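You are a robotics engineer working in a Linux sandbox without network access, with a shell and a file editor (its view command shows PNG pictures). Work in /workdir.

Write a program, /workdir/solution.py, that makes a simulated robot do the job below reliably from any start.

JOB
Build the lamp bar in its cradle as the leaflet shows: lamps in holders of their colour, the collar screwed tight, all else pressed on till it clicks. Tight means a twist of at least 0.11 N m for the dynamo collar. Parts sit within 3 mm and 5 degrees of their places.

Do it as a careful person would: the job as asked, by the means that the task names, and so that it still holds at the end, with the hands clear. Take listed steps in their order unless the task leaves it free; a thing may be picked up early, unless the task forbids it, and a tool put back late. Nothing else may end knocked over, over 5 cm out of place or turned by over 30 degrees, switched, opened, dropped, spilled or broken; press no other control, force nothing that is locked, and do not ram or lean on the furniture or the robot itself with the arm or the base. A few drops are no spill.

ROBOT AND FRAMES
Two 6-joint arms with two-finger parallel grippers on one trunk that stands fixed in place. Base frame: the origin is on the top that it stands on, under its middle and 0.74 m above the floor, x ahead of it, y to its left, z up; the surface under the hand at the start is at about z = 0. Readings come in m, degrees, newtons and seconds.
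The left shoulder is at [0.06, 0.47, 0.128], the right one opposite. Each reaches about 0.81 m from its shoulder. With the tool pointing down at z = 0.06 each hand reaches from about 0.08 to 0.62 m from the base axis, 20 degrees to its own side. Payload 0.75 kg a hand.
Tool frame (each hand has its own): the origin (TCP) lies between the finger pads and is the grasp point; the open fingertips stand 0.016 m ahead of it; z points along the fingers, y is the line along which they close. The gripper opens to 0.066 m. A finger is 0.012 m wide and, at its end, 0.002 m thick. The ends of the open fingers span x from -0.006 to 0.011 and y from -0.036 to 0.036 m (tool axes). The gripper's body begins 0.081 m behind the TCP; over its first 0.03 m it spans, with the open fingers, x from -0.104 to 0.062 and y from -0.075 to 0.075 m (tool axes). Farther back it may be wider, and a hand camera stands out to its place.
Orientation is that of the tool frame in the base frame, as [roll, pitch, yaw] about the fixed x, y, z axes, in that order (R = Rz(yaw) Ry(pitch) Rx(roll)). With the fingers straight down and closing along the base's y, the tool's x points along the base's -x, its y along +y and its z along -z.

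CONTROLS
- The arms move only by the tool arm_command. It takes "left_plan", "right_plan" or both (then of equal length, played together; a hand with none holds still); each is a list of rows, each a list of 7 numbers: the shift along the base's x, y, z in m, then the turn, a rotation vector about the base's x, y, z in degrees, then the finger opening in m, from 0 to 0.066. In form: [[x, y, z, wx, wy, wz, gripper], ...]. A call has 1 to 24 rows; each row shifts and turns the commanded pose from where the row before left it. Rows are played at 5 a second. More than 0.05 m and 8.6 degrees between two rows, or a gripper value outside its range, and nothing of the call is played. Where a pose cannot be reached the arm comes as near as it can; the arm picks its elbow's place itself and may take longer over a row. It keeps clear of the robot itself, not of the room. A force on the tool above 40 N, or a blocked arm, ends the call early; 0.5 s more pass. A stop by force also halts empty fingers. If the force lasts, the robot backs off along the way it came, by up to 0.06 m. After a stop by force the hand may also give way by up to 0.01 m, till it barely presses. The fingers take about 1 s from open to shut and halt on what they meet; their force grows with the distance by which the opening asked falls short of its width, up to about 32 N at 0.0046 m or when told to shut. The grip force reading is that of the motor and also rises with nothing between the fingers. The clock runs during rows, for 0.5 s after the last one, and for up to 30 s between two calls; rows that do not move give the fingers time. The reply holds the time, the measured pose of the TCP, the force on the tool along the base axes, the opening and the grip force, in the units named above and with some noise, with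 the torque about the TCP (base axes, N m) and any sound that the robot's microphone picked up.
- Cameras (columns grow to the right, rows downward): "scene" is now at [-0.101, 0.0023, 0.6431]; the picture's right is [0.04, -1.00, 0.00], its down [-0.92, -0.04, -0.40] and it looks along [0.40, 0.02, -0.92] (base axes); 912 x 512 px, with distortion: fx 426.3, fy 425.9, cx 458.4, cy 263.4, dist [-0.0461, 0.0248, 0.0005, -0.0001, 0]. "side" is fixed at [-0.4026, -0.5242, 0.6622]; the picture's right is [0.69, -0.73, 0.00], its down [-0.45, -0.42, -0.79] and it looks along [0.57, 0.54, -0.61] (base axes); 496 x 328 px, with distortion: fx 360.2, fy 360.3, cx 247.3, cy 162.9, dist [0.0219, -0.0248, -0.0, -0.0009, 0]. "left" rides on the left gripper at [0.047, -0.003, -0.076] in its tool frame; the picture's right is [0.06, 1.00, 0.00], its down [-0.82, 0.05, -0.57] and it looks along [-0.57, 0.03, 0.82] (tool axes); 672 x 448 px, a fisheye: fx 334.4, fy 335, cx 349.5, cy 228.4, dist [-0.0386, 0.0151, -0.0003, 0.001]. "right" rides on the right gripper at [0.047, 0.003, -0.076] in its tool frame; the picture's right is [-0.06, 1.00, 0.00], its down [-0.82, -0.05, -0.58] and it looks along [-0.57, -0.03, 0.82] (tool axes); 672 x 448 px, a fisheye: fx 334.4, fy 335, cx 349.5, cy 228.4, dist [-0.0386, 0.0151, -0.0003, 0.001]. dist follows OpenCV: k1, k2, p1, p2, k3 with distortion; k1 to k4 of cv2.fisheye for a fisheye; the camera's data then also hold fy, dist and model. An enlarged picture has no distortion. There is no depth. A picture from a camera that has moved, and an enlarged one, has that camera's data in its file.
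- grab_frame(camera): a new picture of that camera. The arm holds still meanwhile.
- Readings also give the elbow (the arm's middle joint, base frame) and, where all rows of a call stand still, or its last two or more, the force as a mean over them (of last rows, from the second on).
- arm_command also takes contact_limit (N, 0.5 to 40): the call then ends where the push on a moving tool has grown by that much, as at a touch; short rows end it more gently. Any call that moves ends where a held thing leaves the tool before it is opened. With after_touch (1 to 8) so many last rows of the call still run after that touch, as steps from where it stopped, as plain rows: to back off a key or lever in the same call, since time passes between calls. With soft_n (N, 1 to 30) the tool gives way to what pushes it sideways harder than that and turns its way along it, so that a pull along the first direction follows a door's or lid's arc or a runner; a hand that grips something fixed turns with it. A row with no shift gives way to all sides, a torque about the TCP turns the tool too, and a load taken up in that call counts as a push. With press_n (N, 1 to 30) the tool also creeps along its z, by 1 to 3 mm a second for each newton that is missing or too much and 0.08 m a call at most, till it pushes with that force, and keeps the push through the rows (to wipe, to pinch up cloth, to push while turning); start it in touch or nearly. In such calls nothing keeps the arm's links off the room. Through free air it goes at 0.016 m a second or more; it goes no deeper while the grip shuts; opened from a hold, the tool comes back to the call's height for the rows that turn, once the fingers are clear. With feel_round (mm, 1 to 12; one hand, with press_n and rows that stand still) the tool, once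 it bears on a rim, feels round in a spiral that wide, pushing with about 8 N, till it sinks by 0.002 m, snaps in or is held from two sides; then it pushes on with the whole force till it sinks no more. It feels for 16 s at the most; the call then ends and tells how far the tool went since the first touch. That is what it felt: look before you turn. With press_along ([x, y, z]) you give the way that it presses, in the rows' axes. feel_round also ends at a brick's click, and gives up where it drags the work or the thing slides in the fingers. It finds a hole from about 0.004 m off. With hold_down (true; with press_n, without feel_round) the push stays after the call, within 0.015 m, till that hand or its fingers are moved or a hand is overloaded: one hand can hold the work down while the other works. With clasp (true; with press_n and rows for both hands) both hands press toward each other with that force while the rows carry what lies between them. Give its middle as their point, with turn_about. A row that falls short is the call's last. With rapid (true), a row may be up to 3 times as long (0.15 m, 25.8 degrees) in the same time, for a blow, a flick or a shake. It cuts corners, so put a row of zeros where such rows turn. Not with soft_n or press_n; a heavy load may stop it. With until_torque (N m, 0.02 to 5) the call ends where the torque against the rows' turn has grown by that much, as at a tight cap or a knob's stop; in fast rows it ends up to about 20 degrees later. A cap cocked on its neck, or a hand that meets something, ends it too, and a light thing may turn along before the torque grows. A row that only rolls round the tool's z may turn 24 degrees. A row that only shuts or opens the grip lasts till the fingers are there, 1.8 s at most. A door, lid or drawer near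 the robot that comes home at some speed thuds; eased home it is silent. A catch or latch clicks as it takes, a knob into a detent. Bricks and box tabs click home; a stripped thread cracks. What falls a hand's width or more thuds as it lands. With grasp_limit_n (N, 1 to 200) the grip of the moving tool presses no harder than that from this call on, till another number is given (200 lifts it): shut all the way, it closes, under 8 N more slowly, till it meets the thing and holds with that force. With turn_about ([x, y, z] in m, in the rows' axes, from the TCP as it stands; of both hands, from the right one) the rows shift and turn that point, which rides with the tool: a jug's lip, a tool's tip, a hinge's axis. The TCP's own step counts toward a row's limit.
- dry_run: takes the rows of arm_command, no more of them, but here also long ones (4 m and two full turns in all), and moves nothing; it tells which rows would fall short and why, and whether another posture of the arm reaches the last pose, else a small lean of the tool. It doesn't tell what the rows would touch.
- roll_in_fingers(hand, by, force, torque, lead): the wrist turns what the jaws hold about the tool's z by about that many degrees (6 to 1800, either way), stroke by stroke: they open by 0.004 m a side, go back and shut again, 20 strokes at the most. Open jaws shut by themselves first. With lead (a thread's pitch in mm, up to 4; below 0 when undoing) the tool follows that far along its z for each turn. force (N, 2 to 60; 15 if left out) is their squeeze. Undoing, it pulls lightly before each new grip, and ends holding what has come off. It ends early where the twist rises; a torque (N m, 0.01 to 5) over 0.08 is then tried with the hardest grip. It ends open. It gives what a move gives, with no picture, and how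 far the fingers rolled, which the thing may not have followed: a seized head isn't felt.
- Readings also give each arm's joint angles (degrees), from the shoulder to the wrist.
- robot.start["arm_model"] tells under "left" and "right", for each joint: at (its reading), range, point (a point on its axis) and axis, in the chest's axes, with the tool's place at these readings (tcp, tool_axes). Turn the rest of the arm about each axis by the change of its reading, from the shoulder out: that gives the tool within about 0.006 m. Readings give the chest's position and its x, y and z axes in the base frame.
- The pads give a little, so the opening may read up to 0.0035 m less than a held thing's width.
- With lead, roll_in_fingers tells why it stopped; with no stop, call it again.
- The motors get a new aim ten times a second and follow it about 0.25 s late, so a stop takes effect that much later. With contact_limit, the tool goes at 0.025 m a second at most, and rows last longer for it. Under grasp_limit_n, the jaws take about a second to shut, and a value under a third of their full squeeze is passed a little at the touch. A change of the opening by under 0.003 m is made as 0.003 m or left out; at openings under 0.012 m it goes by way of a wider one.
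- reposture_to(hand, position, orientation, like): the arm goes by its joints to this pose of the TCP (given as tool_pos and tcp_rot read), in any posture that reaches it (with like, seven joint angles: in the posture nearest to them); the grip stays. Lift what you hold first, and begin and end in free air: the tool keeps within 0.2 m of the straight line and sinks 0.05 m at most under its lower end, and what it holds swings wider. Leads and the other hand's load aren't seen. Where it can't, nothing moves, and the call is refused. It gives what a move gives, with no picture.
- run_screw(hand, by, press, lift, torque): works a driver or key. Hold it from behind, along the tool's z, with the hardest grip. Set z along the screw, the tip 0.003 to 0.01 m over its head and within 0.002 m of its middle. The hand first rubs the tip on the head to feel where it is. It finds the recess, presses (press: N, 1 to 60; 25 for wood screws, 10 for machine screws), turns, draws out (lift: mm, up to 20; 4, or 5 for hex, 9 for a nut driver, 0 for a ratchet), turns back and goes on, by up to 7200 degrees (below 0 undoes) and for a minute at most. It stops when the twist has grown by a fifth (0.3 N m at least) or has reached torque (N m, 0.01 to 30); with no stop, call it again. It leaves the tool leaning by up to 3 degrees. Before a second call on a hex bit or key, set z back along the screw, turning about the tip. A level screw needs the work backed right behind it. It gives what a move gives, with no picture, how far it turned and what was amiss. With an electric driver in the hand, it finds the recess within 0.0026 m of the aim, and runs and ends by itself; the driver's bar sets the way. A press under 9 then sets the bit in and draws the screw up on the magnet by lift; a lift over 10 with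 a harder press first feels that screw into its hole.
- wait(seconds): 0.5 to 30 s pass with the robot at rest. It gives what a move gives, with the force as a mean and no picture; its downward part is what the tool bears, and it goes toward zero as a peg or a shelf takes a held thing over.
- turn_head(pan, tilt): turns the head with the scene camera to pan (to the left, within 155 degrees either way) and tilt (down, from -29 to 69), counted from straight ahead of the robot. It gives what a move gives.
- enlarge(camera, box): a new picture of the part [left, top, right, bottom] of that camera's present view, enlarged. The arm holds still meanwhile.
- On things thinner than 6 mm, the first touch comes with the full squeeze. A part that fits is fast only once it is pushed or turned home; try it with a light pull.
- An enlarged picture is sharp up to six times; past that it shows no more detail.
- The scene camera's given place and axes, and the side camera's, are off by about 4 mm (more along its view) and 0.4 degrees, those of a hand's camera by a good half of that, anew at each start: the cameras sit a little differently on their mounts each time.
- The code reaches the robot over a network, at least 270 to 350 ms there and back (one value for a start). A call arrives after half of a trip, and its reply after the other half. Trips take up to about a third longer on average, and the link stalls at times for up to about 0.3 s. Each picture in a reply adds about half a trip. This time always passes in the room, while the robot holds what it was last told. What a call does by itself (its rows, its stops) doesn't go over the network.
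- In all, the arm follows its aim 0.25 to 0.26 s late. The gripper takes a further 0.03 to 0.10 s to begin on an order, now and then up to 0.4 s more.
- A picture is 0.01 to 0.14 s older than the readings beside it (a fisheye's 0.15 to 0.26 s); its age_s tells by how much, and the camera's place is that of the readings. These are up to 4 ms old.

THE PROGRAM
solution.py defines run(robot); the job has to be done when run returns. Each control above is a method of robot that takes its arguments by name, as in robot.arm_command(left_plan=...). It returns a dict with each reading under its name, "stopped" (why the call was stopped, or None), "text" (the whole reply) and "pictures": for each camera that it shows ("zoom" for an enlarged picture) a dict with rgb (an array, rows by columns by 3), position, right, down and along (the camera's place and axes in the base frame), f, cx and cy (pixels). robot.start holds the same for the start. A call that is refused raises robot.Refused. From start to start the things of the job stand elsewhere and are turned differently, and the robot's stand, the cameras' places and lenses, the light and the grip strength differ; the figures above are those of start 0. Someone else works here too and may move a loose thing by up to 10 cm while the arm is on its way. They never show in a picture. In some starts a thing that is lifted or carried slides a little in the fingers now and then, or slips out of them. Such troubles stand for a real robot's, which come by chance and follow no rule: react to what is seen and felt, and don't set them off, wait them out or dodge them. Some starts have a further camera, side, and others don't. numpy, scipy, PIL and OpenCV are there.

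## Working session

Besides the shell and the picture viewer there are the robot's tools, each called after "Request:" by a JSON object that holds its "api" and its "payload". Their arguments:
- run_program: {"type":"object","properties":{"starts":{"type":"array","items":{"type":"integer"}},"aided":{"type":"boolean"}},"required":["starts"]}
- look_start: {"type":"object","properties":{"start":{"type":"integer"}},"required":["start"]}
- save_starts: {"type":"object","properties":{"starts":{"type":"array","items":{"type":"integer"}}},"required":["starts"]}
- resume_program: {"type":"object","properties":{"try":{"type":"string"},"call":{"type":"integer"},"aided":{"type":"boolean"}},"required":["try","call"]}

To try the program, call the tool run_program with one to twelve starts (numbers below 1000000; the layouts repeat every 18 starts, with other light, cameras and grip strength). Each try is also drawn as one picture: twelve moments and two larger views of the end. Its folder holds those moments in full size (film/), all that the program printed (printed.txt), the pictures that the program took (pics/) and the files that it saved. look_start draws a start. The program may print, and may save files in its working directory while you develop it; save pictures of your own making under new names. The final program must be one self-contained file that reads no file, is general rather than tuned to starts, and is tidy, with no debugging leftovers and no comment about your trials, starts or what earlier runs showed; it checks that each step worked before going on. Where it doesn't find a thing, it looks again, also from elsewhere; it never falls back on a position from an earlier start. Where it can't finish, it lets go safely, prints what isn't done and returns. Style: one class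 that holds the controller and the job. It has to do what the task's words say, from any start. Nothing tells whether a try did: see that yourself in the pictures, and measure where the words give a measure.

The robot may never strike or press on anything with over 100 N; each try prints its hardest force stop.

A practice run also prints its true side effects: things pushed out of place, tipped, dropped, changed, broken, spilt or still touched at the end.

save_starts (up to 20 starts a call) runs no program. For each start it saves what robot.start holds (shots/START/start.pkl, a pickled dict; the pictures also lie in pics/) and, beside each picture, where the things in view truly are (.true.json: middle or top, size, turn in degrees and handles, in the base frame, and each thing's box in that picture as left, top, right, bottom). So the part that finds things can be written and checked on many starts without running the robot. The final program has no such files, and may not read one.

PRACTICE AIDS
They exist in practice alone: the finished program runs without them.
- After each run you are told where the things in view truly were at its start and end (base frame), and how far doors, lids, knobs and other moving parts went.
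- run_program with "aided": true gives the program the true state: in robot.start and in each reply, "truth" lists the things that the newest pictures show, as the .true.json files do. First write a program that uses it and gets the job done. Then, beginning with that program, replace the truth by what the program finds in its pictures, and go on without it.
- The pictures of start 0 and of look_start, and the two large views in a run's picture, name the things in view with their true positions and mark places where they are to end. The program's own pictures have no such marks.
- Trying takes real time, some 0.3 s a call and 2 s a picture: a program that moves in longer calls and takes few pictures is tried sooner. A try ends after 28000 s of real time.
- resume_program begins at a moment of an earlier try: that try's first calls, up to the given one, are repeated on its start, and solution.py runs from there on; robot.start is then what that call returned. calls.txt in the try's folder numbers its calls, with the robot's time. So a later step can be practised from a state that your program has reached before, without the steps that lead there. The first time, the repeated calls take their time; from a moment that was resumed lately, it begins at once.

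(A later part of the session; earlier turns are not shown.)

```bash
cd /workdir/dev; cat p3_vision.py p4_control.py
```

```text
# ---------------------------------------------------------------- pictures

# Hues as (log red/green, log blue/green), counted from the hue of the table top.
HUES = {"table": [(0, 0), (0.02, -0.15)], "wood": [(0.12, 0.07), (0.25, 0.03)], "grey": [(-0.14, 0.24)],
        "red": [(0.35, 0.24), (0.6, 0.15), (0.95, 0.1)], "green": [(-0.43, -0.03), (-0.8, -0.3)],
        "yellow": [(-0.1, -0.35), (0.03, -0.5), (0.06, -0.95)], "blue": [(-0.4, 0.66)],
        "orange": [(0.22, -0.2), (0.42, -0.35), (0.52, -0.7)]}
KINDS_BY_COLOUR = {"red": ["red lamp", "cap"], "green": ["green lamp"], "yellow": ["yellow lamp"],
                   "orange": ["collar"], "blue": ["blinker"], "grey": ["lens", "dynamo", "propeller"]}


def project(view, local):
    """Pixels of points that are given in the camera's own frame."""
    flat = local[..., :2] / np.maximum(local[..., 2:], 1e-3)
    if view.model == "fisheye":
        off = norm(local[..., :2])[..., None] + 1e-12
        angle = np.arctan2(off, local[..., 2:])
        flat = local[..., :2] / off * angle * np.polyval([*view.dist[::-1], 1], angle ** 2)
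    elif view.model == "radial":
        k1, k2, p1, p2, k3 = view.dist
        square, x, y = np.minimum(dot(flat, flat), 4)[..., None], flat[..., :1], flat[..., 1:]
        skew = np.concatenate([2 * p1 * x * y + p2 * (square + 2 * x * x),
                               2 * p2 * x * y + p1 * (square + 2 * y * y)], -1)
        flat = flat * np.polyval([k3, k2, k1, 1], square) + skew
    return flat * view.focal + view.centre


def pixels(view, points):
    return project(view, (points - view.pose[:3, 3]) @ view.pose[:3, :3])


def lookup(image, spots):
    """The image's values at pixels (... x 2), zero outside of it."""
    flat = np.asarray(spots, np.float32).reshape(-1, 2)
    rows = np.resize(flat, (len(flat) // 1000 + 1, 1000, 2))
    values = cv2.remap(image, rows, None, cv2.INTER_LINEAR)
    return values.reshape(-1, *image.shape[2:])[:len(flat)].reshape(spots.shape[:-1] + image.shape[2:])


def log_colours(rgb):
    """Hue (two numbers) and brightness of each pixel."""
    red, green, blue = np.moveaxis(np.log(rgb + np.float32(10)), -1, 0)
    return np.stack([red - green, blue - green, (red + green + blue) / 3], -1)


def colour_maps(view, table_hue, grain):
    """For each colour of the shapes, how well each pixel matches it; grain is the pixels to a millimetre."""
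    tone = log_colours(cv2.GaussianBlur(view.rgb.astype(np.float32), (0, 0), max(0.5, 0.15 * grain)))
    first, second = tone[..., 0] - np.float32(table_hue[0]), tone[..., 1] - np.float32(table_hue[1])
    gaps = {name: np.min([np.hypot(first - a, second - b) for a, b in hues], 0) for name, hues in HUES.items()}
    nearest = np.min(list(gaps.values()), 0)
    maps = {name: np.exp((nearest - gap) * 25) for name, gap in gaps.items()}
    total = sum(maps.values())
    maps = {name: share / total for name, share in maps.items()}
    table = (maps["table"] > 0.7) & (view.free > 0)
    light = tone[..., 2] - (np.median(tone[..., 2][table]) if table.mean() > 0.05 else 4.75)
    maps["dark"] = (1 - ramp(light, -0.7, -0.4)) * (1 - maps["wood"])
    maps["brass"] = maps["yellow"] + maps["orange"]
    maps["board"] = maps["grey"] * (1 - ramp(light, 0, 0.2))
    maps["metal"] = maps["grey"] * ramp(light, -0.75, -0.5)
    maps["pale"] = maps["grey"] * ramp(light, -0.3, -0.1)
    window = (2 * int(14 * grain) + 1,) * 2
    around = cv2.blur(maps["pale"] * light, window) / (cv2.blur(maps["pale"], window) + 1e-4)
    brighter = ramp(light - around, -0.02, 0.12)
    maps["white"] = maps["pale"] * (0.4 + 0.6 * brighter)
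    maps["glass"] = maps["grey"] * ramp(light, -0.55, -0.35) * (1 - 0.5 * brighter)
    return {name: share.astype(np.float32) for name, share in maps.items()}


def cover(mask, view, points, margin=0, value=0):
    """Paints over the convex outline of points."""
    local = (points - view.pose[:3, 3]) @ view.pose[:3, :3]
    local = local[local[:, 2] > 0.02]
    if len(local) > 2:
        hull = cv2.convexHull(np.int32(np.clip(project(view, local), -9999, 9999).round()))
        cv2.fillConvexPoly(mask, hull, value)
        if margin >= 1:
            cv2.polylines(mask, [hull], True, value, 2 * int(margin))


def hide(mask, view, thing, pose, margin=0):
    for solid in thing.solids:
        cover(mask, view, carry(pose, np.vstack([solid.skin[::3, :3], solid.rims[:, :3]])), margin)


def likeness(view, thing, poses, halo=1.5 * MM):
    """For each pose, how well the thing's colours show inside its outline and not around it (up to 1)."""
    local = inverse(view.pose) @ poses
    total = weights = 0
    for solid, spots in zip(thing.solids, thing.spots):
        points = carry(local, spots[:, :3])
        normals = spots[:, 3:] @ np.swapaxes(local[..., :3, :3], -1, -2)
        facing = -dot(normals, unit(points))
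        inner, outer = project(view, points), project(view, points + halo * normals)
        front = np.maximum(facing, 0)
        inside = front * lookup(view.free, inner)
        beside = (abs(facing) < 0.3) * lookup(view.free, outer)
        colour = view.maps[solid.colour]
        match = dot(inside, lookup(colour, inner)) / (inside.sum(-1) + 0.1 * front.sum(-1) + 1e-6) * 1.1
        spill = dot(beside, lookup(colour, outer)) / (beside.sum(-1) + 1)
        total, weights = total + solid.weight * (match - 0.6 * spill), weights + solid.weight
    return total / weights


def best_guess(merit, spread, first=600, rounds=5):
    """The steps, drawn within about the spread of zero, for which the merit is highest."""
    chance, spread = np.random.default_rng(1), np.asarray(spread, float)
    steps = chance.normal(size=(first, len(spread))) * spread
    steps[0] = 0
    for round_ in range(rounds + 1):
        merits = merit(steps) - 0.004 * dot(steps / (spread + 1e-9), steps / (spread + 1e-9))
        order = np.argsort(-merits)[:8]
        if round_ == rounds:
            return steps[order[0]], merits[order[0]]
        jitter = chance.normal(size=(112, len(spread))) * spread * 0.4 * 0.65 ** round_
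        steps = np.vstack([steps[order], np.repeat(steps[order], 14, 0) + jitter])


def drawn_outline(view, local, thing):
    """The outline's points, their pixels, the directions across it there and how sure each is to show."""
    points, tangents, trust = outline(thing, inverse(local)[:3, 3])
    spots = project(view, carry(local, points))
    along = project(view, carry(local, points + 0.1 * MM * tangents)) - spots
    return points, spots, unit(along[:, ::-1] * [1, -1]), trust * (carry(local, points)[:, 2] > 0.02)


def edge_merit(view, thing, pose):
    """A function that tells, for poses near the given one, how much of the outline lies on edges (up to 1)."""
    points, _, across, trust = drawn_outline(view, inverse(view.pose) @ pose, thing)
    points, across, trust = (values[::len(points) // 150 + 1] for values in (points, across, trust))
    step = across * max(0.45 * view.grain, 1)

    def merit(poses):
        spots = pixels(view, carry(poses, points))
        ahead, behind = lookup(view.soft, spots + step), lookup(view.soft, spots - step)
        edge, seen = norm(ahead - behind) / (norm(ahead + behind) / 2 + 60), lookup(view.free, spots) * trust
        return dot(seen, 1 - np.exp(-edge / 0.09)) / (seen.sum(-1) + 0.1 * trust.sum() + 1e-6) * 1.1

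    return merit


def find_edges(view, local, thing, reach):
    """Pairs the thing's outline with the strongest edges within reach (pixels) across it."""
    points, spots, across, trust = drawn_outline(view, local, thing)
    offsets = np.linspace(-reach, reach, int(4 * reach) + 5)
    line = spots[:, None] + across[:, None] * offsets[:, None]
    seen = lookup(view.free, line).min(1) > 0.99
    gap = across[:, None] * view.blur
    edge = norm(lookup(view.smooth, line + gap) - lookup(view.smooth, line - gap))
    peak = np.argmax((edge * np.exp(-0.5 * (offsets / reach) ** 2))[:, 1:-1], 1) + 1
    before, top, after = (edge[np.arange(len(peak)), peak + k] for k in (-1, 0, 1))
    found = seen & (top >= before) & (top >= after) & (top > 6)
    offset = offsets[peak] + (offsets[1] - offsets[0]) * (before - after) / np.minimum(
        2 * (before - 2 * top + after), -1e-6)
    weight = trust * np.minimum(top / 25, 1)
    return SimpleNamespace(points=points[found], spots=(spots + across * offset[:, None])[found],
                           across=across[found], weight=weight[found], seen=trust[seen].sum())


def fit_edges(sightings, spread, reaches, start=None):
    """Adjusts numbers, each expected within its spread of zero, till outlines lie on the pictures' edges.

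    sightings(numbers) lists (view, the thing's pose in the camera's frame, thing); reaches are in
    units of each view's blur. Gives the numbers, their information matrix and the share of the
    outlines that found an edge.
    """
    spread = np.asarray(spread, float)
    numbers = np.zeros(len(spread)) if start is None else start
    for reach in reaches:
        pairs = [find_edges(view, local, thing, reach * view.blur) for view, local, thing in sightings(numbers)]

        def misses(values):
            return np.concatenate([dot(project(view, carry(local, pair.points)) - pair.spots, pair.across) / view.blur
                                   for (view, local, _), pair in zip(sightings(values), pairs)])

        miss, trust = misses(numbers), np.concatenate([pair.weight for pair in pairs])
        slopes = np.stack([(misses(numbers + step) - miss) / 0.01 for step in np.diag(spread) * 0.01], -1)
        for scale in (0.5, 0.3, 0.2):
            weight = trust / (1 + (miss / (scale * reach)) ** 2) / max(0.6, 0.25 * reach) ** 2
            information = slopes.T @ (slopes * weight[:, None]) + np.eye(len(spread))
            step = -np.linalg.solve(information, slopes.T @ (miss * weight) + numbers / spread)
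            numbers, miss = numbers + step * spread, miss + slopes @ step
    share = trust[abs(miss) < 0.8].sum() / (sum(pair.seen for pair in pairs) + 5)
    return numbers, information / np.outer(spread, spread), share


def make_view(picture):
    """A picture with its camera, as read; free marks the pixels that nothing known hides."""
    axes = Rotation.from_matrix(np.column_stack([picture["right"], picture["down"], picture["along"]]))
    view = SimpleNamespace(
        rgb=picture["rgb"], model=picture.get("model"), dist=picture.get("dist"),
        focal=np.array([picture["f"], picture.get("fy", picture["f"])]),
        centre=np.array([picture["cx"], picture["cy"]]), read=frame(picture["position"], axes.as_rotvec()),
        free=np.ones(picture["rgb"].shape[:2], np.float32), blur=1.0)
    view.pose = view.read
    view.smooth = cv2.GaussianBlur(view.rgb.astype(np.float32), (0, 0), 0.8)
    return view


def floor_grid(spacing):
    """Points (rows x columns x 3) on the table's plane, all over the robot's surroundings."""
    x, y = np.meshgrid(np.arange(-0.12, 0.72, spacing), np.arange(-0.6, 0.6, spacing), indexing="ij")
    return np.stack([x, y, 0 * x], -1)


def flat_steps(steps):
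    """Poses from three numbers each: a shift along x and y and a turn about z."""
    return frame(steps * [1, 1, 0], steps * [0, 0, 1])


def on_level(view, pixel, height):
    """The point at a height that shows at a pixel."""
    def point(place):
        return np.append(place, height)

    ahead = view.pose[:3, 3] + view.pose[:3, 2] * (height - view.pose[2, 3]) / min(view.pose[2, 2], -0.3)
    return point(least_squares(lambda place: pixels(view, point(place)) - pixel, ahead[:2], x_scale=0.01).x)


def locate(views, kind, pose, doubts, first=600):
    """A part's pose in the views, and its merit (up to 2) by colours and edges.

    Each doubt is a shift and a turn about the part's middle by which the given pose may be off.
    """
    thing, spread = PARTS[kind], np.ones(len(doubts))
    middle, edges = pose @ frame(thing.middle), [edge_merit(view, thing, pose) for view in views]
    shown = np.array([lookup(view.free, pixels(view, carry(pose, thing.cloud))).mean() + 0.01 for view in views])

    def posed(steps):
        return moved(middle, steps @ doubts) @ frame(-thing.middle)

    def merit(steps):
        poses = posed(steps)
        return shown @ [likeness(view, thing, poses) + edge(poses) for view, edge in zip(views, edges)] / shown.sum()

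    steps = best_guess(merit, spread, first)[0]
    steps = fit_edges(lambda steps: [(view, inverse(view.pose) @ posed(steps), thing) for view in views],
                      spread, (4, 3, 2), steps)[0]
    edges = [edge_merit(view, thing, posed(steps)) for view in views]
    return posed(steps), merit(steps) - 0.004 * steps @ steps


def doubts(shifts=(), turns=()):
    return np.array([[*shift, 0, 0, 0] for shift in shifts] + [[0, 0, 0, *turn] for turn in turns])


def pin_roll(view, pose):
    """The dynamo's turn about its axis, from the step between its two pins, and how well they repeat."""
    near = np.zeros_like(view.free)
    cover(near, view, carry(pose, np.vstack([0.012 * circle(12) + z * EZ for z in (0, -0.01)])), value=1)
    brass = cv2.GaussianBlur(view.maps["brass"] * near, (0, 0), 0.3 * view.grain)
    spots, rolls = np.argwhere(brass > 0.05)[:, ::-1], np.arange(-90, 90, 0.25) * DEG
    pins = pixels(view, carry(pose @ turned(EZ, rolls), np.array([[0, 6, -4], [0, -6, -4]]) * MM))
    shown = lookup(brass, spots)
    repeats = lookup(brass, spots + (pins[:, 0] - pins[:, 1])[:, None]) @ shown / (shown @ shown / 2 + 1)
    return rolls[repeats.argmax()], repeats.max()


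# ---------------------------------------------------------------- the controller and the job

# Where a hand looks from to calibrate its arm: a place beside the bar (for the left hand), then in degrees
# the heading that it leans toward (counted from its shoulder's), how far it leans, and its roll.
CALIBRATION_POSES = [(0.0, 0.14, 0.15, 0, 10, 0), (0.0, -0.06, 0.11, 0, 40, 0), (0.02, 0.08, 0.11, 70, 40, 20),
                     (0.06, 0.04, 0.12, 30, 20, 150), (0.07, 0.14, 0.11, -70, 40, -10),
                     (0.06, 0.18, 0.20, -20, 35, -150), (0.08, 0.15, 0.12, 140, 20, -70)]
HOVER = 0.035
COLLAR_TORQUE, COLLAR_PITCH = 0.19, 2


class Trouble(Exception):
    """A step did not work out."""


@dataclass(eq=False)
class Part:
    """A part as last seen: how well it was recognised, how well its colours show, and how often it gave trouble."""
    kind: str
    pose: np.ndarray
    merit: float = 1.5
    shows: float = 0.6
    failures: int = 0


class LampBarBuilder:
    PARKED = np.array([5, -15, 95, 0, 90, 0]) * DEG
    # Expected errors of an arm: its joints' zeros, its foot's pose and its camera's pose on the hand.
    ARM_SPREAD = np.array([2 * DEG] * 6 + [6 * MM, 6 * MM, 3 * MM] + [0.5 * DEG] * 3
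                          + [2.2 * MM, 2.2 * MM, 3.5 * MM] + [0.25 * DEG] * 3)

    def __init__(self, robot):
        self.robot, self.reply = robot, robot.start
        self.wide = {name: make_view(robot.start["pictures"][name]) for name in ("scene", *SIDE)}
        self.mount = {hand: inverse(self.read_pose(hand)) @ self.wide[hand].read for hand in SIDE}
        self.aim = {hand: self.joints(hand) - joint_give(self.joints(hand))[0] for hand in SIDE}
        self.opening, self.strain = dict.fromkeys(SIDE, FULLY_OPEN), dict.fromkeys(SIDE, 0)
        self.errors = {hand: np.zeros(18) for hand in SIDE}
        self.fixes = {hand: [] for hand in SIDE}
        self.scene_error, self.table_hue = np.eye(4), {}
        self.furniture, self.leaflet = {}, None
        self.loose, self.fitted, self.held, self.heard = [], [], None, ""
        self.chance, self.restlessness = np.random.default_rng(0), 0

    # ------------------------------------------------------------ moving

    def call(self, control, **arguments):
        reply = getattr(self.robot, control)(**arguments)
        self.heard += reply["text"].partition("heard:")[2].split("\n")[0]
        if "left_tool_pos" in reply:
            self.reply = reply
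        return reply

    def joints(self, hand):
        return np.delete(self.reply[hand + "_joint angles"], 2) * DEG

    def read_pose(self, hand):
        turn = Rotation.from_euler("xyz", self.reply[hand + "_tcp_rot"], degrees=True)
        return frame(self.reply[hand + "_tool_pos"], turn.as_rotvec())

    @staticmethod
    def foot(hand, errors):
        return frame(SHOULDER[hand]) @ nudge(errors[6:12]) @ frame(-SHOULDER[hand])

    def true_pose(self, hand, joints, errors=None):
        """Where the tool truly is at these joint readings."""
        errors = self.errors[hand] if errors is None else errors
        return self.foot(hand, errors) @ tool_pose(hand, joints + errors[:6])

    def postures(self, hand, tool):
        """The joint readings (... x 2 x 6) at which the tool truly has these poses."""
        return solve_arm(hand, inverse(self.foot(hand, self.errors[hand])) @ tool) - self.errors[hand][:6]

    def posture(self, hand, tool, like=None):
        """Of the postures for a tool pose, the one nearest to the given or the present one."""
        like = self.joints(hand) if like is None else like
        options = self.postures(hand, tool)
        if np.isnan(options).any():
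            raise Trouble("a pose is out of reach")
        options = like + (options - like + np.pi) % (2 * np.pi) - np.pi
        return options[np.argmin(norm(options - like))]

    def tool(self, hand):
        """Where the tool truly is now."""
        joints = self.joints(hand)
        return self.true_pose(hand, joints) @ inverse(tool_pose(hand, joints)) @ self.read_pose(hand)

    def play(self, hand, rows, **options):
        rows = np.reshape(rows, (-1, 6))
        plan = np.column_stack([rows[:, :3], rows[:, 3:] / DEG, np.full(len(rows), self.opening[hand])]).tolist()
        for first in range(0, len(plan), 24):
            if self.call("arm_command", **{hand + "_plan": plan[first:first + 24]}, **options)["stopped"]:
                break
        return self.reply["stopped"]

    def drive(self, hand, aims, pace=1.0, **options):
        """Takes the motors' aim through joint angles, in rows that use the given share of what a row may do."""
        aims = [self.aim[hand], *aims]
        fine = np.vstack([np.linspace(a, b, 40, endpoint=False) for a, b in zip(aims, aims[1:])] + aims[-1:])
        poses = tool_pose(hand, fine)
        steps = difference(poses[:-1], poses[1:])
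        effort = np.max([norm(steps[:, :3]) / 0.042, norm(steps[:, 3:]) / (7.8 * DEG),
                         abs(np.diff(fine, axis=0)).max(1) / (10 * DEG)], 0) + 1e-9
        effort = np.append(0, np.cumsum(effort))
        marks = np.linspace(0, effort[-1], int(effort[-1] / pace) + 2)
        poses = tool_pose(hand, np.stack([np.interp(marks, effort, column) for column in fine.T], -1))
        self.aim[hand] = aims[-1]
        return self.play(hand, difference(poses[:-1], poses[1:]), **options)

    def follow(self, hand, postures, pace=1.0, strain=0):
        """Moves through postures, leading each joint by its sag, its friction and at the end a strain.

        Without strain the arm is taken to be free, so its place at the end tells anew where the aim lies.
        """
        before = self.joints(hand)
        sag, stick = joint_give(before)
        lead, aims = np.clip(self.aim[hand] - self.strain[hand] - (before - sag), -stick, stick), []
        for joints, share in zip(postures, np.arange(1, len(postures) + 1) / len(postures)):
            sag, stick = joint_give(joints)
            lead = np.clip(lead + 6 * (joints - before), -stick, stick)
            aims.append(joints - sag + lead + share * strain + (1 - share) * self.strain[hand])
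            before = joints
        stopped, self.strain[hand] = self.drive(hand, aims, pace), strain
        if stopped or not np.any(strain):
            off = self.joints(hand) - postures[-1]
            self.aim[hand] = self.aim[hand] - strain + off - 0.4 * np.clip(off, -0.25 * DEG, 0.25 * DEG)
            self.strain[hand] = 0
        return stopped

    def line(self, hand, goal, pace=0.6, strain=0):
        """Moves the tool straight to a pose."""
        start, joints = self.tool(hand), self.joints(hand)
        step, postures = difference(start, goal), [self.posture(hand, start)]
        count = int(max(norm(step[:3]) / 0.015, norm(step[3:]) / (8 * DEG))) + 1
        for share in np.arange(1, count + 1) / count:
            postures.append(self.posture(hand, moved(start, share * step), postures[-1]))
        return self.follow(hand, np.array(postures[1:]) + joints - postures[0], pace, strain)

    def miss(self, hand, goal, point=np.zeros(3)):
        """From where a point of the tool is to where it should be."""
        return (carry(goal, point[None]) - carry(self.tool(hand), point[None]))[0]

    def settle(self, hand, goal, tolerance=0.8 * MM, point=np.zeros(3), tries=6):
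        """Corrects the tool's place till a point of it is within the tolerance; tells how far off it stays."""
        for _ in range(tries):
            if norm(self.miss(hand, goal, point)) < tolerance:
                break
            self.line(hand, goal)
        return norm(self.miss(hand, goal, point))

    def grip(self, hand, opening, **options):
        self.opening[hand] = float(np.clip(opening, 0, FULLY_OPEN))
        self.play(hand, np.zeros(6), **options)
        return self.reply[hand + "_gripper_width"]

    # ------------------------------------------------------------ keeping clear

    def surroundings(self, without=None):
        """Everything that stands about, as (shape, pose)."""
        return (self.fixtures() + [(LEAFLET, self.leaflet)]
                + [(PARTS[part.kind], part.pose) for part in self.loose + self.fitted if part is not without]
                + self.robot_body())

    def gaps(self, points, things):
        """How far points are from the table, its ends and the things, up to a few centimetres."""
        inside = carry(inverse(self.furniture["bar"]), points)
        gaps = np.min([points[..., 2], TABLE[0, 0] - inside[..., 0], TABLE[0, 1] + 0.01 - abs(inside[..., 1])], 0)
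        for thing, pose in things:
            corners = carry(pose, thing.hull)
            low, high = corners.min(0) - 0.03, corners.max(0) + 0.03
            near = (points[..., 2] < high[2]) & (points[..., 0] > low[0]) & (points[..., 0] < high[0])
            near &= (points[..., 1] > low[1]) & (points[..., 1] < high[1])
            if near.any():
                gaps[near] = np.minimum(gaps[near], thing.gap((points[near] - pose[:3, 3]) @ pose[:3, :3]))
        return gaps

    def clearance(self, hand, postures, opening, things, load=None):
        """For each posture, the least room that the arm has to spare; its bulkier parts need more."""
        points = hand_points(round(opening, 3))
        needs = 9 * MM * ramp(-points[:, 2], 0, 0.08)
        if load is not None:
            points, needs = np.vstack([points, load]), np.append(needs, np.zeros(len(load)))
        elbow, wrist, tool = arm_links(hand, postures + self.errors[hand][:6])
        forearm = elbow[:, None] + (wrist - elbow)[:, None] * np.linspace(0, 1, 8)[:, None]
        gaps = self.gaps(np.concatenate([carry(self.foot(hand, self.errors[hand]) @ tool, points), forearm], 1), things)
        return (gaps - np.append(needs, np.full(8, 0.028))).min(1)

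    def route(self, hand, start, goal, opening, load=None):
        """Postures that lead from one to another with room to spare, or None."""
        def raised(joints, rise):
            tool, postures = self.true_pose(hand, joints), [joints]
            for height in np.arange(0.02, rise + MM, 0.02):
                postures.append(self.posture(hand, shifted(tool, height * EZ), postures[-1]))
            return postures

        things = self.surroundings()
        ends = self.clearance(hand, np.array([start, goal]), opening, things, load)
        for by_home in False, True:
            for rise in 0, 0.04, 0.08, 0.14, 0.2:
                try:
                    up, down = raised(start, rise), raised(goal, rise)[::-1]
                except Trouble:
                    break
                middle = (up[-1] + down[0]) / 2
                corners = up + [np.concatenate([middle[:1], self.PARKED[1:3], middle[3:]])] * by_home + down
                path = np.vstack([np.linspace(a, b, int(abs(b - a).max() / (3 * DEG)) + 1, endpoint=False)
                                  for a, b in zip(corners, corners[1:])] + [goal])
                away = norm(self.true_pose(hand, path)[:, None, :3, 3] - self.true_pose(hand, path[[0, -1]])[:, :3, 3])
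                wanted = np.minimum(0.02, (ends - 2 * MM + 0.2 * away).min(1))
                if (self.clearance(hand, path, opening, things, load) > wanted).all() and joint_room(path).min() > 0:
                    return corners[1:]
        return None

    def travel(self, hand, goal):
        """Takes an arm to a posture by a clear way."""
        load = carry(self.held.in_hand, PARTS[self.held.kind].cloud) if self.held else None
        width = max(self.opening[hand], self.reply[hand + "_gripper_width"])
        for _ in range(3):
            path = self.route(hand, self.joints(hand), goal, width, load)
            if path is None:
                raise Trouble("no clear way for the arm")
            if self.follow(hand, path):
                raise Trouble(self.reply["stopped"])
            if abs(self.joints(hand) - goal).max() < 4 * DEG:
                return
        raise Trouble("the arm does not get there")

    def park(self, hand):
        if abs(self.joints(hand) - self.PARKED).max() > 4 * DEG:
            self.travel(hand, self.PARKED)
```

```bash
cd /workdir/dev; cat p5_seeing.py
```

```text
    # ------------------------------------------------------------ looking

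    def camera_error(self, camera):
        """What turns a camera's pose as it is read into its true one."""
        if camera == "scene":
            return self.scene_error
        read = self.read_pose(camera) @ self.mount[camera]
        return self.tool(camera) @ self.mount[camera] @ nudge(self.errors[camera][12:]) @ inverse(read)

    def camera_now(self, camera):
        """The camera's wide view as it stands now, without a new picture."""
        wide = self.wide[camera]
        if camera in SIDE:
            wide.read = self.read_pose(camera) @ self.mount[camera]
        wide.pose = self.camera_error(camera) @ wide.read
        return wide

    def look(self, camera, target=None, width=0.2):
        """A new picture; with a target, an enlarged one that takes in about that width around it."""
        if target is None:
            view = make_view(self.call("grab_frame", camera=camera)["pictures"][camera])
            self.wide[camera] = view
        else:
            wide = self.camera_now(camera)
            size = np.array(wide.rgb.shape[1::-1])
            share = np.clip(width / norm(target - wide.pose[:3, 3]) * wide.focal[0] / size[0], 1 / 6, 0.9)
            corner = np.clip(pixels(wide, target) - share * size / 2, 0, size * (1 - share))
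            box = [int(value) for value in (*corner, *(corner + share * size))]
            view = make_view(self.call("enlarge", camera=camera, box=box)["pictures"]["zoom"])
        view.camera, view.pose = camera, self.camera_error(camera) @ view.read
        self.mask_robot(view)
        if camera not in self.table_hue:
            self.table_hue[camera] = self.learn_table_hue(view)
        distance = view.pose[2, 3] / max(-view.pose[2, 2], 0.5) if target is None else norm(target - view.pose[:3, 3])
        view.grain = view.focal[0] / distance * MM
        view.maps = colour_maps(view, self.table_hue[camera], view.grain)
        view.soft = cv2.GaussianBlur(view.smooth, (0, 0), 0.3 * view.grain)
        if view.grain > 5:
            view.blur = view.grain / 5
            view.smooth = cv2.GaussianBlur(view.smooth, (0, 0), 0.6 * view.blur)
        return view

    def mask_robot(self, view):
        for hand in SIDE:
            tool, margin = self.tool(hand), 0.012 if view.camera == hand else 0.003
            for piece in hand_pieces(self.reply[hand + "_gripper_width"])[5 if view.camera == hand else 0:]:
                cover(view.free, view, carry(tool, piece_points(piece, 0.01)), margin * view.focal[0])
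            if view.camera != hand:
                elbow, wrist, _ = arm_links(hand, self.joints(hand) + self.errors[hand][:6])
                ball = 0.035 * np.vstack([circle(8), EZ, -EZ])
                for start, end in (SHOULDER[hand], elbow), (elbow, wrist):
                    cover(view.free, view, np.vstack([start + ball, end + ball]))
        for thing, pose in self.robot_body():
            hide(view.free, view, thing, pose)

    @staticmethod
    def robot_body():
        return [(TRUNK, np.eye(4))] + [(ARM_FOOT, frame(SHOULDER[hand] * [1, 1, 0])) for hand in SIDE]

    def learn_table_hue(self, view):
        spots = pixels(view, floor_grid(0.01)[15:-15, 20:-20])
        tones = lookup(log_colours(cv2.blur(view.rgb, (3, 3))), spots)[lookup(view.free, spots) > 0.99]
        hue = self.table_hue.get("scene", np.median(tones[:, :2], 0))
        for reach in 0.14, 0.1, 0.08, 0.08:
            hue = np.median(np.vstack([hue, tones[norm(tones[:, :2] - hue) < reach, :2]]), 0)
        return hue

    # ------------------------------------------------------------ the workplace

    def find_bar(self, view):
        """The bar's pose, roughly, from the row of its coloured holders."""
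        grid = floor_grid(2 * MM) + HOLDER_Z * MM * EZ
        spots = pixels(view, grid)
        plan = {name: cv2.blur(lookup(view.maps[name] * view.free, spots), (5, 5))
                for name in ("red", "green", "yellow", "pale")}
        options = []
        for heading in np.arange(-45, 46) * DEG:
            score = sum(np.roll(plan[colour], np.int32(np.round([y * np.sin(heading) / 2, -y * np.cos(heading) / 2])),
                                (0, 1)) for y, colour in HOLDERS + [(0, "pale")])
            score = cv2.blur(score, (3, 3))
            options.append((score.max(), heading, *grid.reshape(-1, 3)[score.argmax(), :2]))
        score, heading, x, y = max(options)
        if score < 3:
            raise Trouble("the bar is not to be seen")
        return frame((x, y, 0), heading * EZ)

    def find_racks(self, view):
        """The racks' poses, roughly, from the dark wood beside the cradle."""
        grid = floor_grid(4 * MM) + 6 * MM * EZ
        wood = view.maps["wood"] * view.free
        cover(wood, view, carry(self.furniture["bar"], FURNITURE["bar"].hull), 2)
        patch = np.stack(np.meshgrid(*[np.arange(-40, 41) * 4 * MM] * 2, [3 * MM], indexing="ij"), -1)[:, :, 0]
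        for name in "lamp rack", "plug rack":
            plan, options = lookup(wood, pixels(view, grid)), []
            for heading in np.arange(-90, 90, 3) * DEG:
                gap = FURNITURE[name].solids[0].gap(carry(turned(EZ, -heading), patch))
                score = cv2.filter2D(plan, -1, np.float32((gap < 0) - 0.5 * (gap > 0) * (gap < 0.012)))
                options.append((score.max(), heading, *grid.reshape(-1, 3)[score.argmax(), :2]))
            _, heading, x, y = max(options)
            self.furniture[name] = frame((x, y, 0), heading * EZ)
            cover(wood, view, carry(self.furniture[name], FURNITURE[name].hull), 1)

    def find_leaflet(self, view):
        """The leaflet's pose from where its foot ends the table's hue."""
        def poses(steps):
            return self.furniture["bar"] @ frame(0.25 * EX) @ flat_steps(steps) @ LEAFLET_LEAN

        def merit(steps):
            shows = [lookup(view.maps["table"], pixels(view, carry(poses(steps), points))).mean(-1)
                     for points in (border * [1, 1 + 2 * reach, 1] - reach * 0.42 * EZ for reach in (0.01, 0.03))]
            hidden = lookup(view.maps["table"], pixels(view, carry(poses(steps), border * [1, 0.98, 1] + 0.004 * EZ)))
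            return np.mean(shows, 0) - hidden.mean(-1)

        border = np.vstack([np.linspace(-0.21 * EY, 0.21 * EY, 30)]
                           + [np.linspace(0 * EZ, 0.1 * EZ, 12) + side * 0.21 * EY for side in (1, -1)])
        self.leaflet = poses(best_guess(merit, (0.02, 0.02, 4 * DEG), first=3000)[0])

    def fit_furniture(self, views, with_camera):
        """Lays the outlines of the racks, and with the camera's own error also the bar's, on the pictures."""
        names = list(FURNITURE)

        def sightings(numbers):
            error = moved(self.wide["scene"].pose, numbers[:6]) @ inverse(self.wide["scene"].pose)
            return [(view, inverse(error @ view.pose) @ self.furniture[name] @ flat_steps(steps), FURNITURE[name])
                    for view in views for name, steps in zip(names, numbers[6:].reshape(-1, 3))]

        spread = np.array([4 * MM, 4 * MM, 7 * MM] + [0.4 * DEG] * 3 + [10 * MM, 10 * MM, 3 * DEG] * 3)
        spread[:9] *= 1 if with_camera else 1e-4
        numbers = fit_edges(sightings, spread, (12, 9, 6, 4, 3, 2))[0]
        for name, steps in zip(names, numbers[6:].reshape(-1, 3)):
            self.furniture[name] = self.furniture[name] @ flat_steps(steps)
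        error = moved(self.wide["scene"].pose, numbers[:6]) @ inverse(self.wide["scene"].pose)
        self.scene_error = error @ self.scene_error
        for view in views + [self.wide["scene"]]:
            view.pose = self.scene_error @ view.read

    def map_workplace(self):
        """Finds the bar, the racks and the leaflet, and calibrates the head's camera on them."""
        view = self.look("scene")
        self.furniture["bar"] = self.find_bar(view)
        self.find_racks(view)
        self.fit_furniture([self.look("scene", (self.furniture["bar"] @ [x, y, 0, 1])[:3], 0.36)
                            for x in (0.0, 0.13) for y in (0.16, -0.12)], with_camera=True)
        self.find_leaflet(view)

    # ------------------------------------------------------------ calibrating the arms

    def locate_camera(self, hand):
        """Measures a hand camera's true pose on the furniture, and with it learns the arm's errors anew."""
        view, joints = self.look(hand), self.joints(hand)
        for part in self.loose:
            hide(view.free, view, PARTS[part.kind], part.pose, 2)
        doubt = np.array([6 * MM] * 3 + [2.5 * DEG] * 3) / (1 + len(self.fixes[hand])) ** 0.7
        bar = self.furniture["bar"]
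        rough = best_guess(lambda steps: likeness(view, SOCKETS, view.pose @ inverse(view.pose @ nudge(steps)) @ bar),
                           doubt, first=2000)[0]

        def sightings(steps):
            return [(view, inverse(view.pose @ nudge(steps)) @ pose, FURNITURE[name])
                    for name, pose in self.furniture.items()]

        steps, information, share = fit_edges(sightings, 3 * doubt, (8, 6, 4, 3, 2, 2), rough)
        self.trace("camera", steps / ([MM] * 3 + [DEG] * 3), share)
        if share < 0.3:
            return
        scatter = np.linalg.inv(information) + np.diag([0.25 * MM] * 3 + [0.06 * DEG] * 3) ** 2
        slack = inverse(tool_pose(hand, joints)) @ self.read_pose(hand)
        self.fixes[hand].append((joints, slack, view.pose @ nudge(steps), np.linalg.cholesky(np.linalg.inv(scatter)).T))
        self.learn_errors(hand)

    def learn_errors(self, hand):
        joints, slack, seen, weights = map(np.array, zip(*self.fixes[hand]))

        def misses(scaled):
            errors = scaled * self.ARM_SPREAD
            camera = self.true_pose(hand, joints, errors) @ slack @ self.mount[hand] @ nudge(errors[12:])
            return np.append(weights @ difference(np.eye(4), inverse(seen) @ camera)[..., None], scaled)

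        fit = least_squares(misses, self.errors[hand] / self.ARM_SPREAD, loss="soft_l1", f_scale=2.5)
        self.errors[hand] = fit.x * self.ARM_SPREAD

    def calibrate_arm(self, hand):
        """Looks at the furniture from postures that differ in every joint."""
        side = -SIDE[hand]
        for x, y, z, heading, lean, roll in CALIBRATION_POSES:
            place = (self.furniture["bar"] @ [x, side * y, z, 1])[:3]
            tool = leaning(place, bearing(SHOULDER[hand] - place) + side * heading * DEG, lean * DEG, side * roll * DEG)
            joints = self.postures(hand, tool)[0]
            if joint_room(joints) > 2 * DEG and self.clearance(hand, joints[None], 0.066, self.surroundings()) > 0.02:
                with suppress(Trouble):
                    self.travel(hand, joints)
                    self.locate_camera(hand)
        self.park(hand)
        if len(self.fixes[hand]) < 4:
            raise Trouble(f"the {hand} arm could not be calibrated")

    # ------------------------------------------------------------ finding the parts

    def fixtures(self):
        return [(FURNITURE[name], pose) for name, pose in self.furniture.items()]

    def come_to_rest(self, thing, pose, eye):
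        """Slides a pose along the line of sight till the thing rests on the table or the furniture."""
        sight = unit(eye - (pose @ [*thing.middle, 1])[:3])
        poses = shifted(pose, np.outer(np.arange(-0.02, 0.045, 0.5 * MM), sight))
        points = carry(poses, thing.cloud)
        clear = (self.gaps(points, self.fixtures()).min(1) > -1.2 * MM) & (points[..., 2].min(1) > -0.25 * MM)
        return poses[np.argmax(clear)] if clear.any() else pose

    def may_lean(self, thing, pose):
        """Whether a thing lies so near to an edge of the furniture that it may be propped up on it."""
        feet = (carry(pose, thing.cloud) * [1, 1, 0])[::3, None] + 4 * MM * circle(6)
        heights = np.arange(3, 30, 3) * MM
        solid = self.gaps(feet.reshape(-1, 1, 3) + heights[:, None] * EZ, self.fixtures()) < 0
        return bool(np.ptp(solid.sum(1)) > 0)

    def rest_doubts(self, kind, pose, shift, turn):
        """The ways in which a resting part's pose may be off."""
        axis, leans = pose[:3, 2], self.may_lean(PARTS[kind], pose)
        if abs(axis[2]) > 0.7:
            turns = [turn * axis] * (kind in FITTING_TURNS) + [7 * DEG * EX, 7 * DEG * EY] * leans
        else:
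            roll = 45 * DEG * (kind == "dynamo") + 18 * DEG * (kind == "blinker" and leans)
            turns = [turn * EZ, (9 if leans else 0.3) * DEG * unit(np.cross(EZ, axis)), roll * axis]
        return doubts(np.diag([shift, shift, shift * (0.8 if leans else 0.4)]), [way for way in turns if way.any()])

    def refit(self, view, kind, pose, shift, tries):
        """A resting part's pose, near a given one, as a view shows it, and its merit."""
        for _ in range(1 + self.may_lean(PARTS[kind], pose)):
            pose, merit = locate([view], kind, pose, self.rest_doubts(kind, pose, shift, 8 * DEG), tries)
        return pose, merit

    def match(self, view, spot, kind):
        """The resting pose in which a kind of part best explains what shows near a spot, and its merit."""
        thing, eye = PARTS[kind], view.pose[:3, 3]
        options = []
        for tilt, roll, odds in RESTS[kind]:
            rest = turned(EY, tilt * DEG) @ turned(EZ, roll * DEG) @ frame(-thing.middle)
            height = -carry(rest, thing.hull)[:, 2].min()
            place = spot + (eye - spot) * (height - spot[2]) / (eye[2] - spot[2])
            for heading in np.arange(4 if 45 < tilt < 135 else 1) * 90 * DEG:
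                def poses(steps):
                    return frame(place) @ flat_steps(steps + [0, 0, heading]) @ rest

                steps, merit = best_guess(lambda steps: likeness(view, thing, poses(steps)),
                                          (5 * MM, 5 * MM, 30 * DEG), first=150, rounds=3)
                options.append((merit + odds, odds, poses(steps)))
        options.sort(key=lambda option: -option[0])
        results = []
        for merit, odds, pose in options[:4]:
            if merit > options[0][0] - 0.2:
                pose, merit = self.refit(view, kind, self.come_to_rest(thing, pose, eye), 1.5 * MM, 300)
                results.append((merit + odds, self.come_to_rest(thing, pose, eye)))
        return max(results, key=lambda result: result[0])

    def unexplained(self, view):
        """For each colour, where it shows on the table though nothing known is there."""
        open_ = np.zeros_like(view.free)
        cover(open_, view, carry(self.furniture["bar"], np.linspace(TABLE, np.roll(TABLE, 1, 0), 20).reshape(-1, 3) * 0.96),
              value=1)
        open_ *= view.free
        cover(open_, view, carry(self.leaflet, LEAFLET.hull), 2 * view.grain)
        known = [(SOCKETS, self.furniture["bar"])] + [(PARTS[part.kind], part.pose) for part in self.loose + self.fitted]
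        for thing, pose in known:
            hide(open_, view, thing, pose, 2.5 * view.grain)
        off_board = np.ones_like(open_)
        cover(off_board, view, carry(self.furniture["bar"], BOARD.rims[:, :3]), 3 * view.grain)
        shown = {**view.maps, "grey": view.maps["grey"] * np.maximum(off_board, view.maps["white"] > 0.8)}
        return {colour: np.uint8(shown[colour] * open_ > 0.5) for colour in KINDS_BY_COLOUR}

    def survey(self, camera="scene", least=1.05):
        """Brings the list of loose parts up to date: drops those that are gone and identifies new ones."""
        view = self.look(camera)
        self.loose = [part for part in self.loose if not self.is_gone(view, part)]
        closeups, tried = [], np.ones(view.free.shape, np.uint8)
        for _ in range(32):
            masks = self.unexplained(view)
            wanted = [colour for colour, kinds in KINDS_BY_COLOUR.items() if any(map(self.still_needed, kinds))]
            depths = {colour: cv2.distanceTransform(masks[colour] * tried, cv2.DIST_L2, 3) for colour in wanted}
            colour = max(depths, key=lambda name: depths[name].max())
            if depths[colour].max() < max(3.5 * view.grain, 1.5):
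                break
            row, column = np.unravel_index(depths[colour].argmax(), tried.shape)
            labels = cv2.connectedComponents(masks[colour])[1]
            blob = np.argwhere(labels == labels[row, column])[:, ::-1]
            near = blob[norm(blob - [column, row]) < 18 * view.grain]
            options = [(0, None, None, None)]
            for kind in filter(self.still_needed, KINDS_BY_COLOUR[colour]):
                if kind != "propeller" or np.ptp(blob, axis=0).max() > 70 * view.grain:
                    spot = on_level(view, (blob if kind == "propeller" else near).mean(0), 0.012)
                    closeup = self.closeup(camera, closeups, spot, 0.085 if kind == "propeller" else 0.04)
                    options.append((*self.match(closeup, spot, kind), kind, closeup))
            merit, pose, kind, closeup = max(options, key=lambda option: option[0])
            cv2.circle(tried, (int(column), int(row)), int(6 * view.grain), 0, -1)
            if kind:
                self.trace("found", closeup, kind, pose, pose, merit, pose[:3, 3] / MM)
            if merit > least:
                self.loose.append(Part(kind, pose, merit, likeness(view, PARTS[kind], pose)))
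            else:
                tried[tuple((blob if np.ptp(blob, axis=0).max() > 170 * view.grain else near).T[::-1])] = 0
        for kind in KIT:
            ranked = sorted(self.loose_parts(kind), key=lambda part: part.failures * 0.2 - part.merit)
            self.loose = [part for part in self.loose if part not in ranked[self.still_needed(kind):]]

    def loose_parts(self, kind):
        return [part for part in self.loose if part.kind == kind]

    def still_needed(self, kind):
        return KIT[kind] - sum(part.kind == kind for part in self.fitted)

    def closeup(self, camera, closeups, spot, radius):
        """An enlarged picture that takes in a spot; one of those given, if it does."""
        for view in closeups[-3:]:
            if lookup(np.ones_like(view.free), pixels(view, spot + radius * circle(8))).min() > 0.99:
                return view
        closeups[:] = closeups[-2:] + [self.look(camera, spot, max(0.26 if camera == "scene" else 0, 3.8 * radius))]
        return closeups[-1]

    @staticmethod
    def is_gone(view, part):
        thing = PARTS[part.kind]
        in_view = lookup(view.free, pixels(view, carry(part.pose, thing.cloud))).mean() > 0.8
        return in_view and likeness(view, thing, part.pose) < part.shows - 0.2

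    def search(self, kind):
        """Looks for a kind of part: again from the head, and then with the hands from all over the table."""
        for hand in SIDE:
            self.park(hand)
        self.survey()
        for (x, y), hand in product([(0.2, 0.1), (0.3, 0.33), (0.08, 0.2), (0.4, 0.1), (0.45, 0.4), (-0.03, 0.17)], SIDE):
            if self.loose_parts(kind):
                return
            place = np.array([x, -SIDE[hand] * y, 0.2])
            with suppress(Trouble):
                tool = leaning(place, bearing(SHOULDER[hand] - place), 25 * DEG, np.pi)
                self.travel(hand, self.posture(hand, tool))
                self.survey(hand, 1.0)
            self.park(hand)
        if not self.loose_parts(kind):
            self.survey(least=0.8)
```

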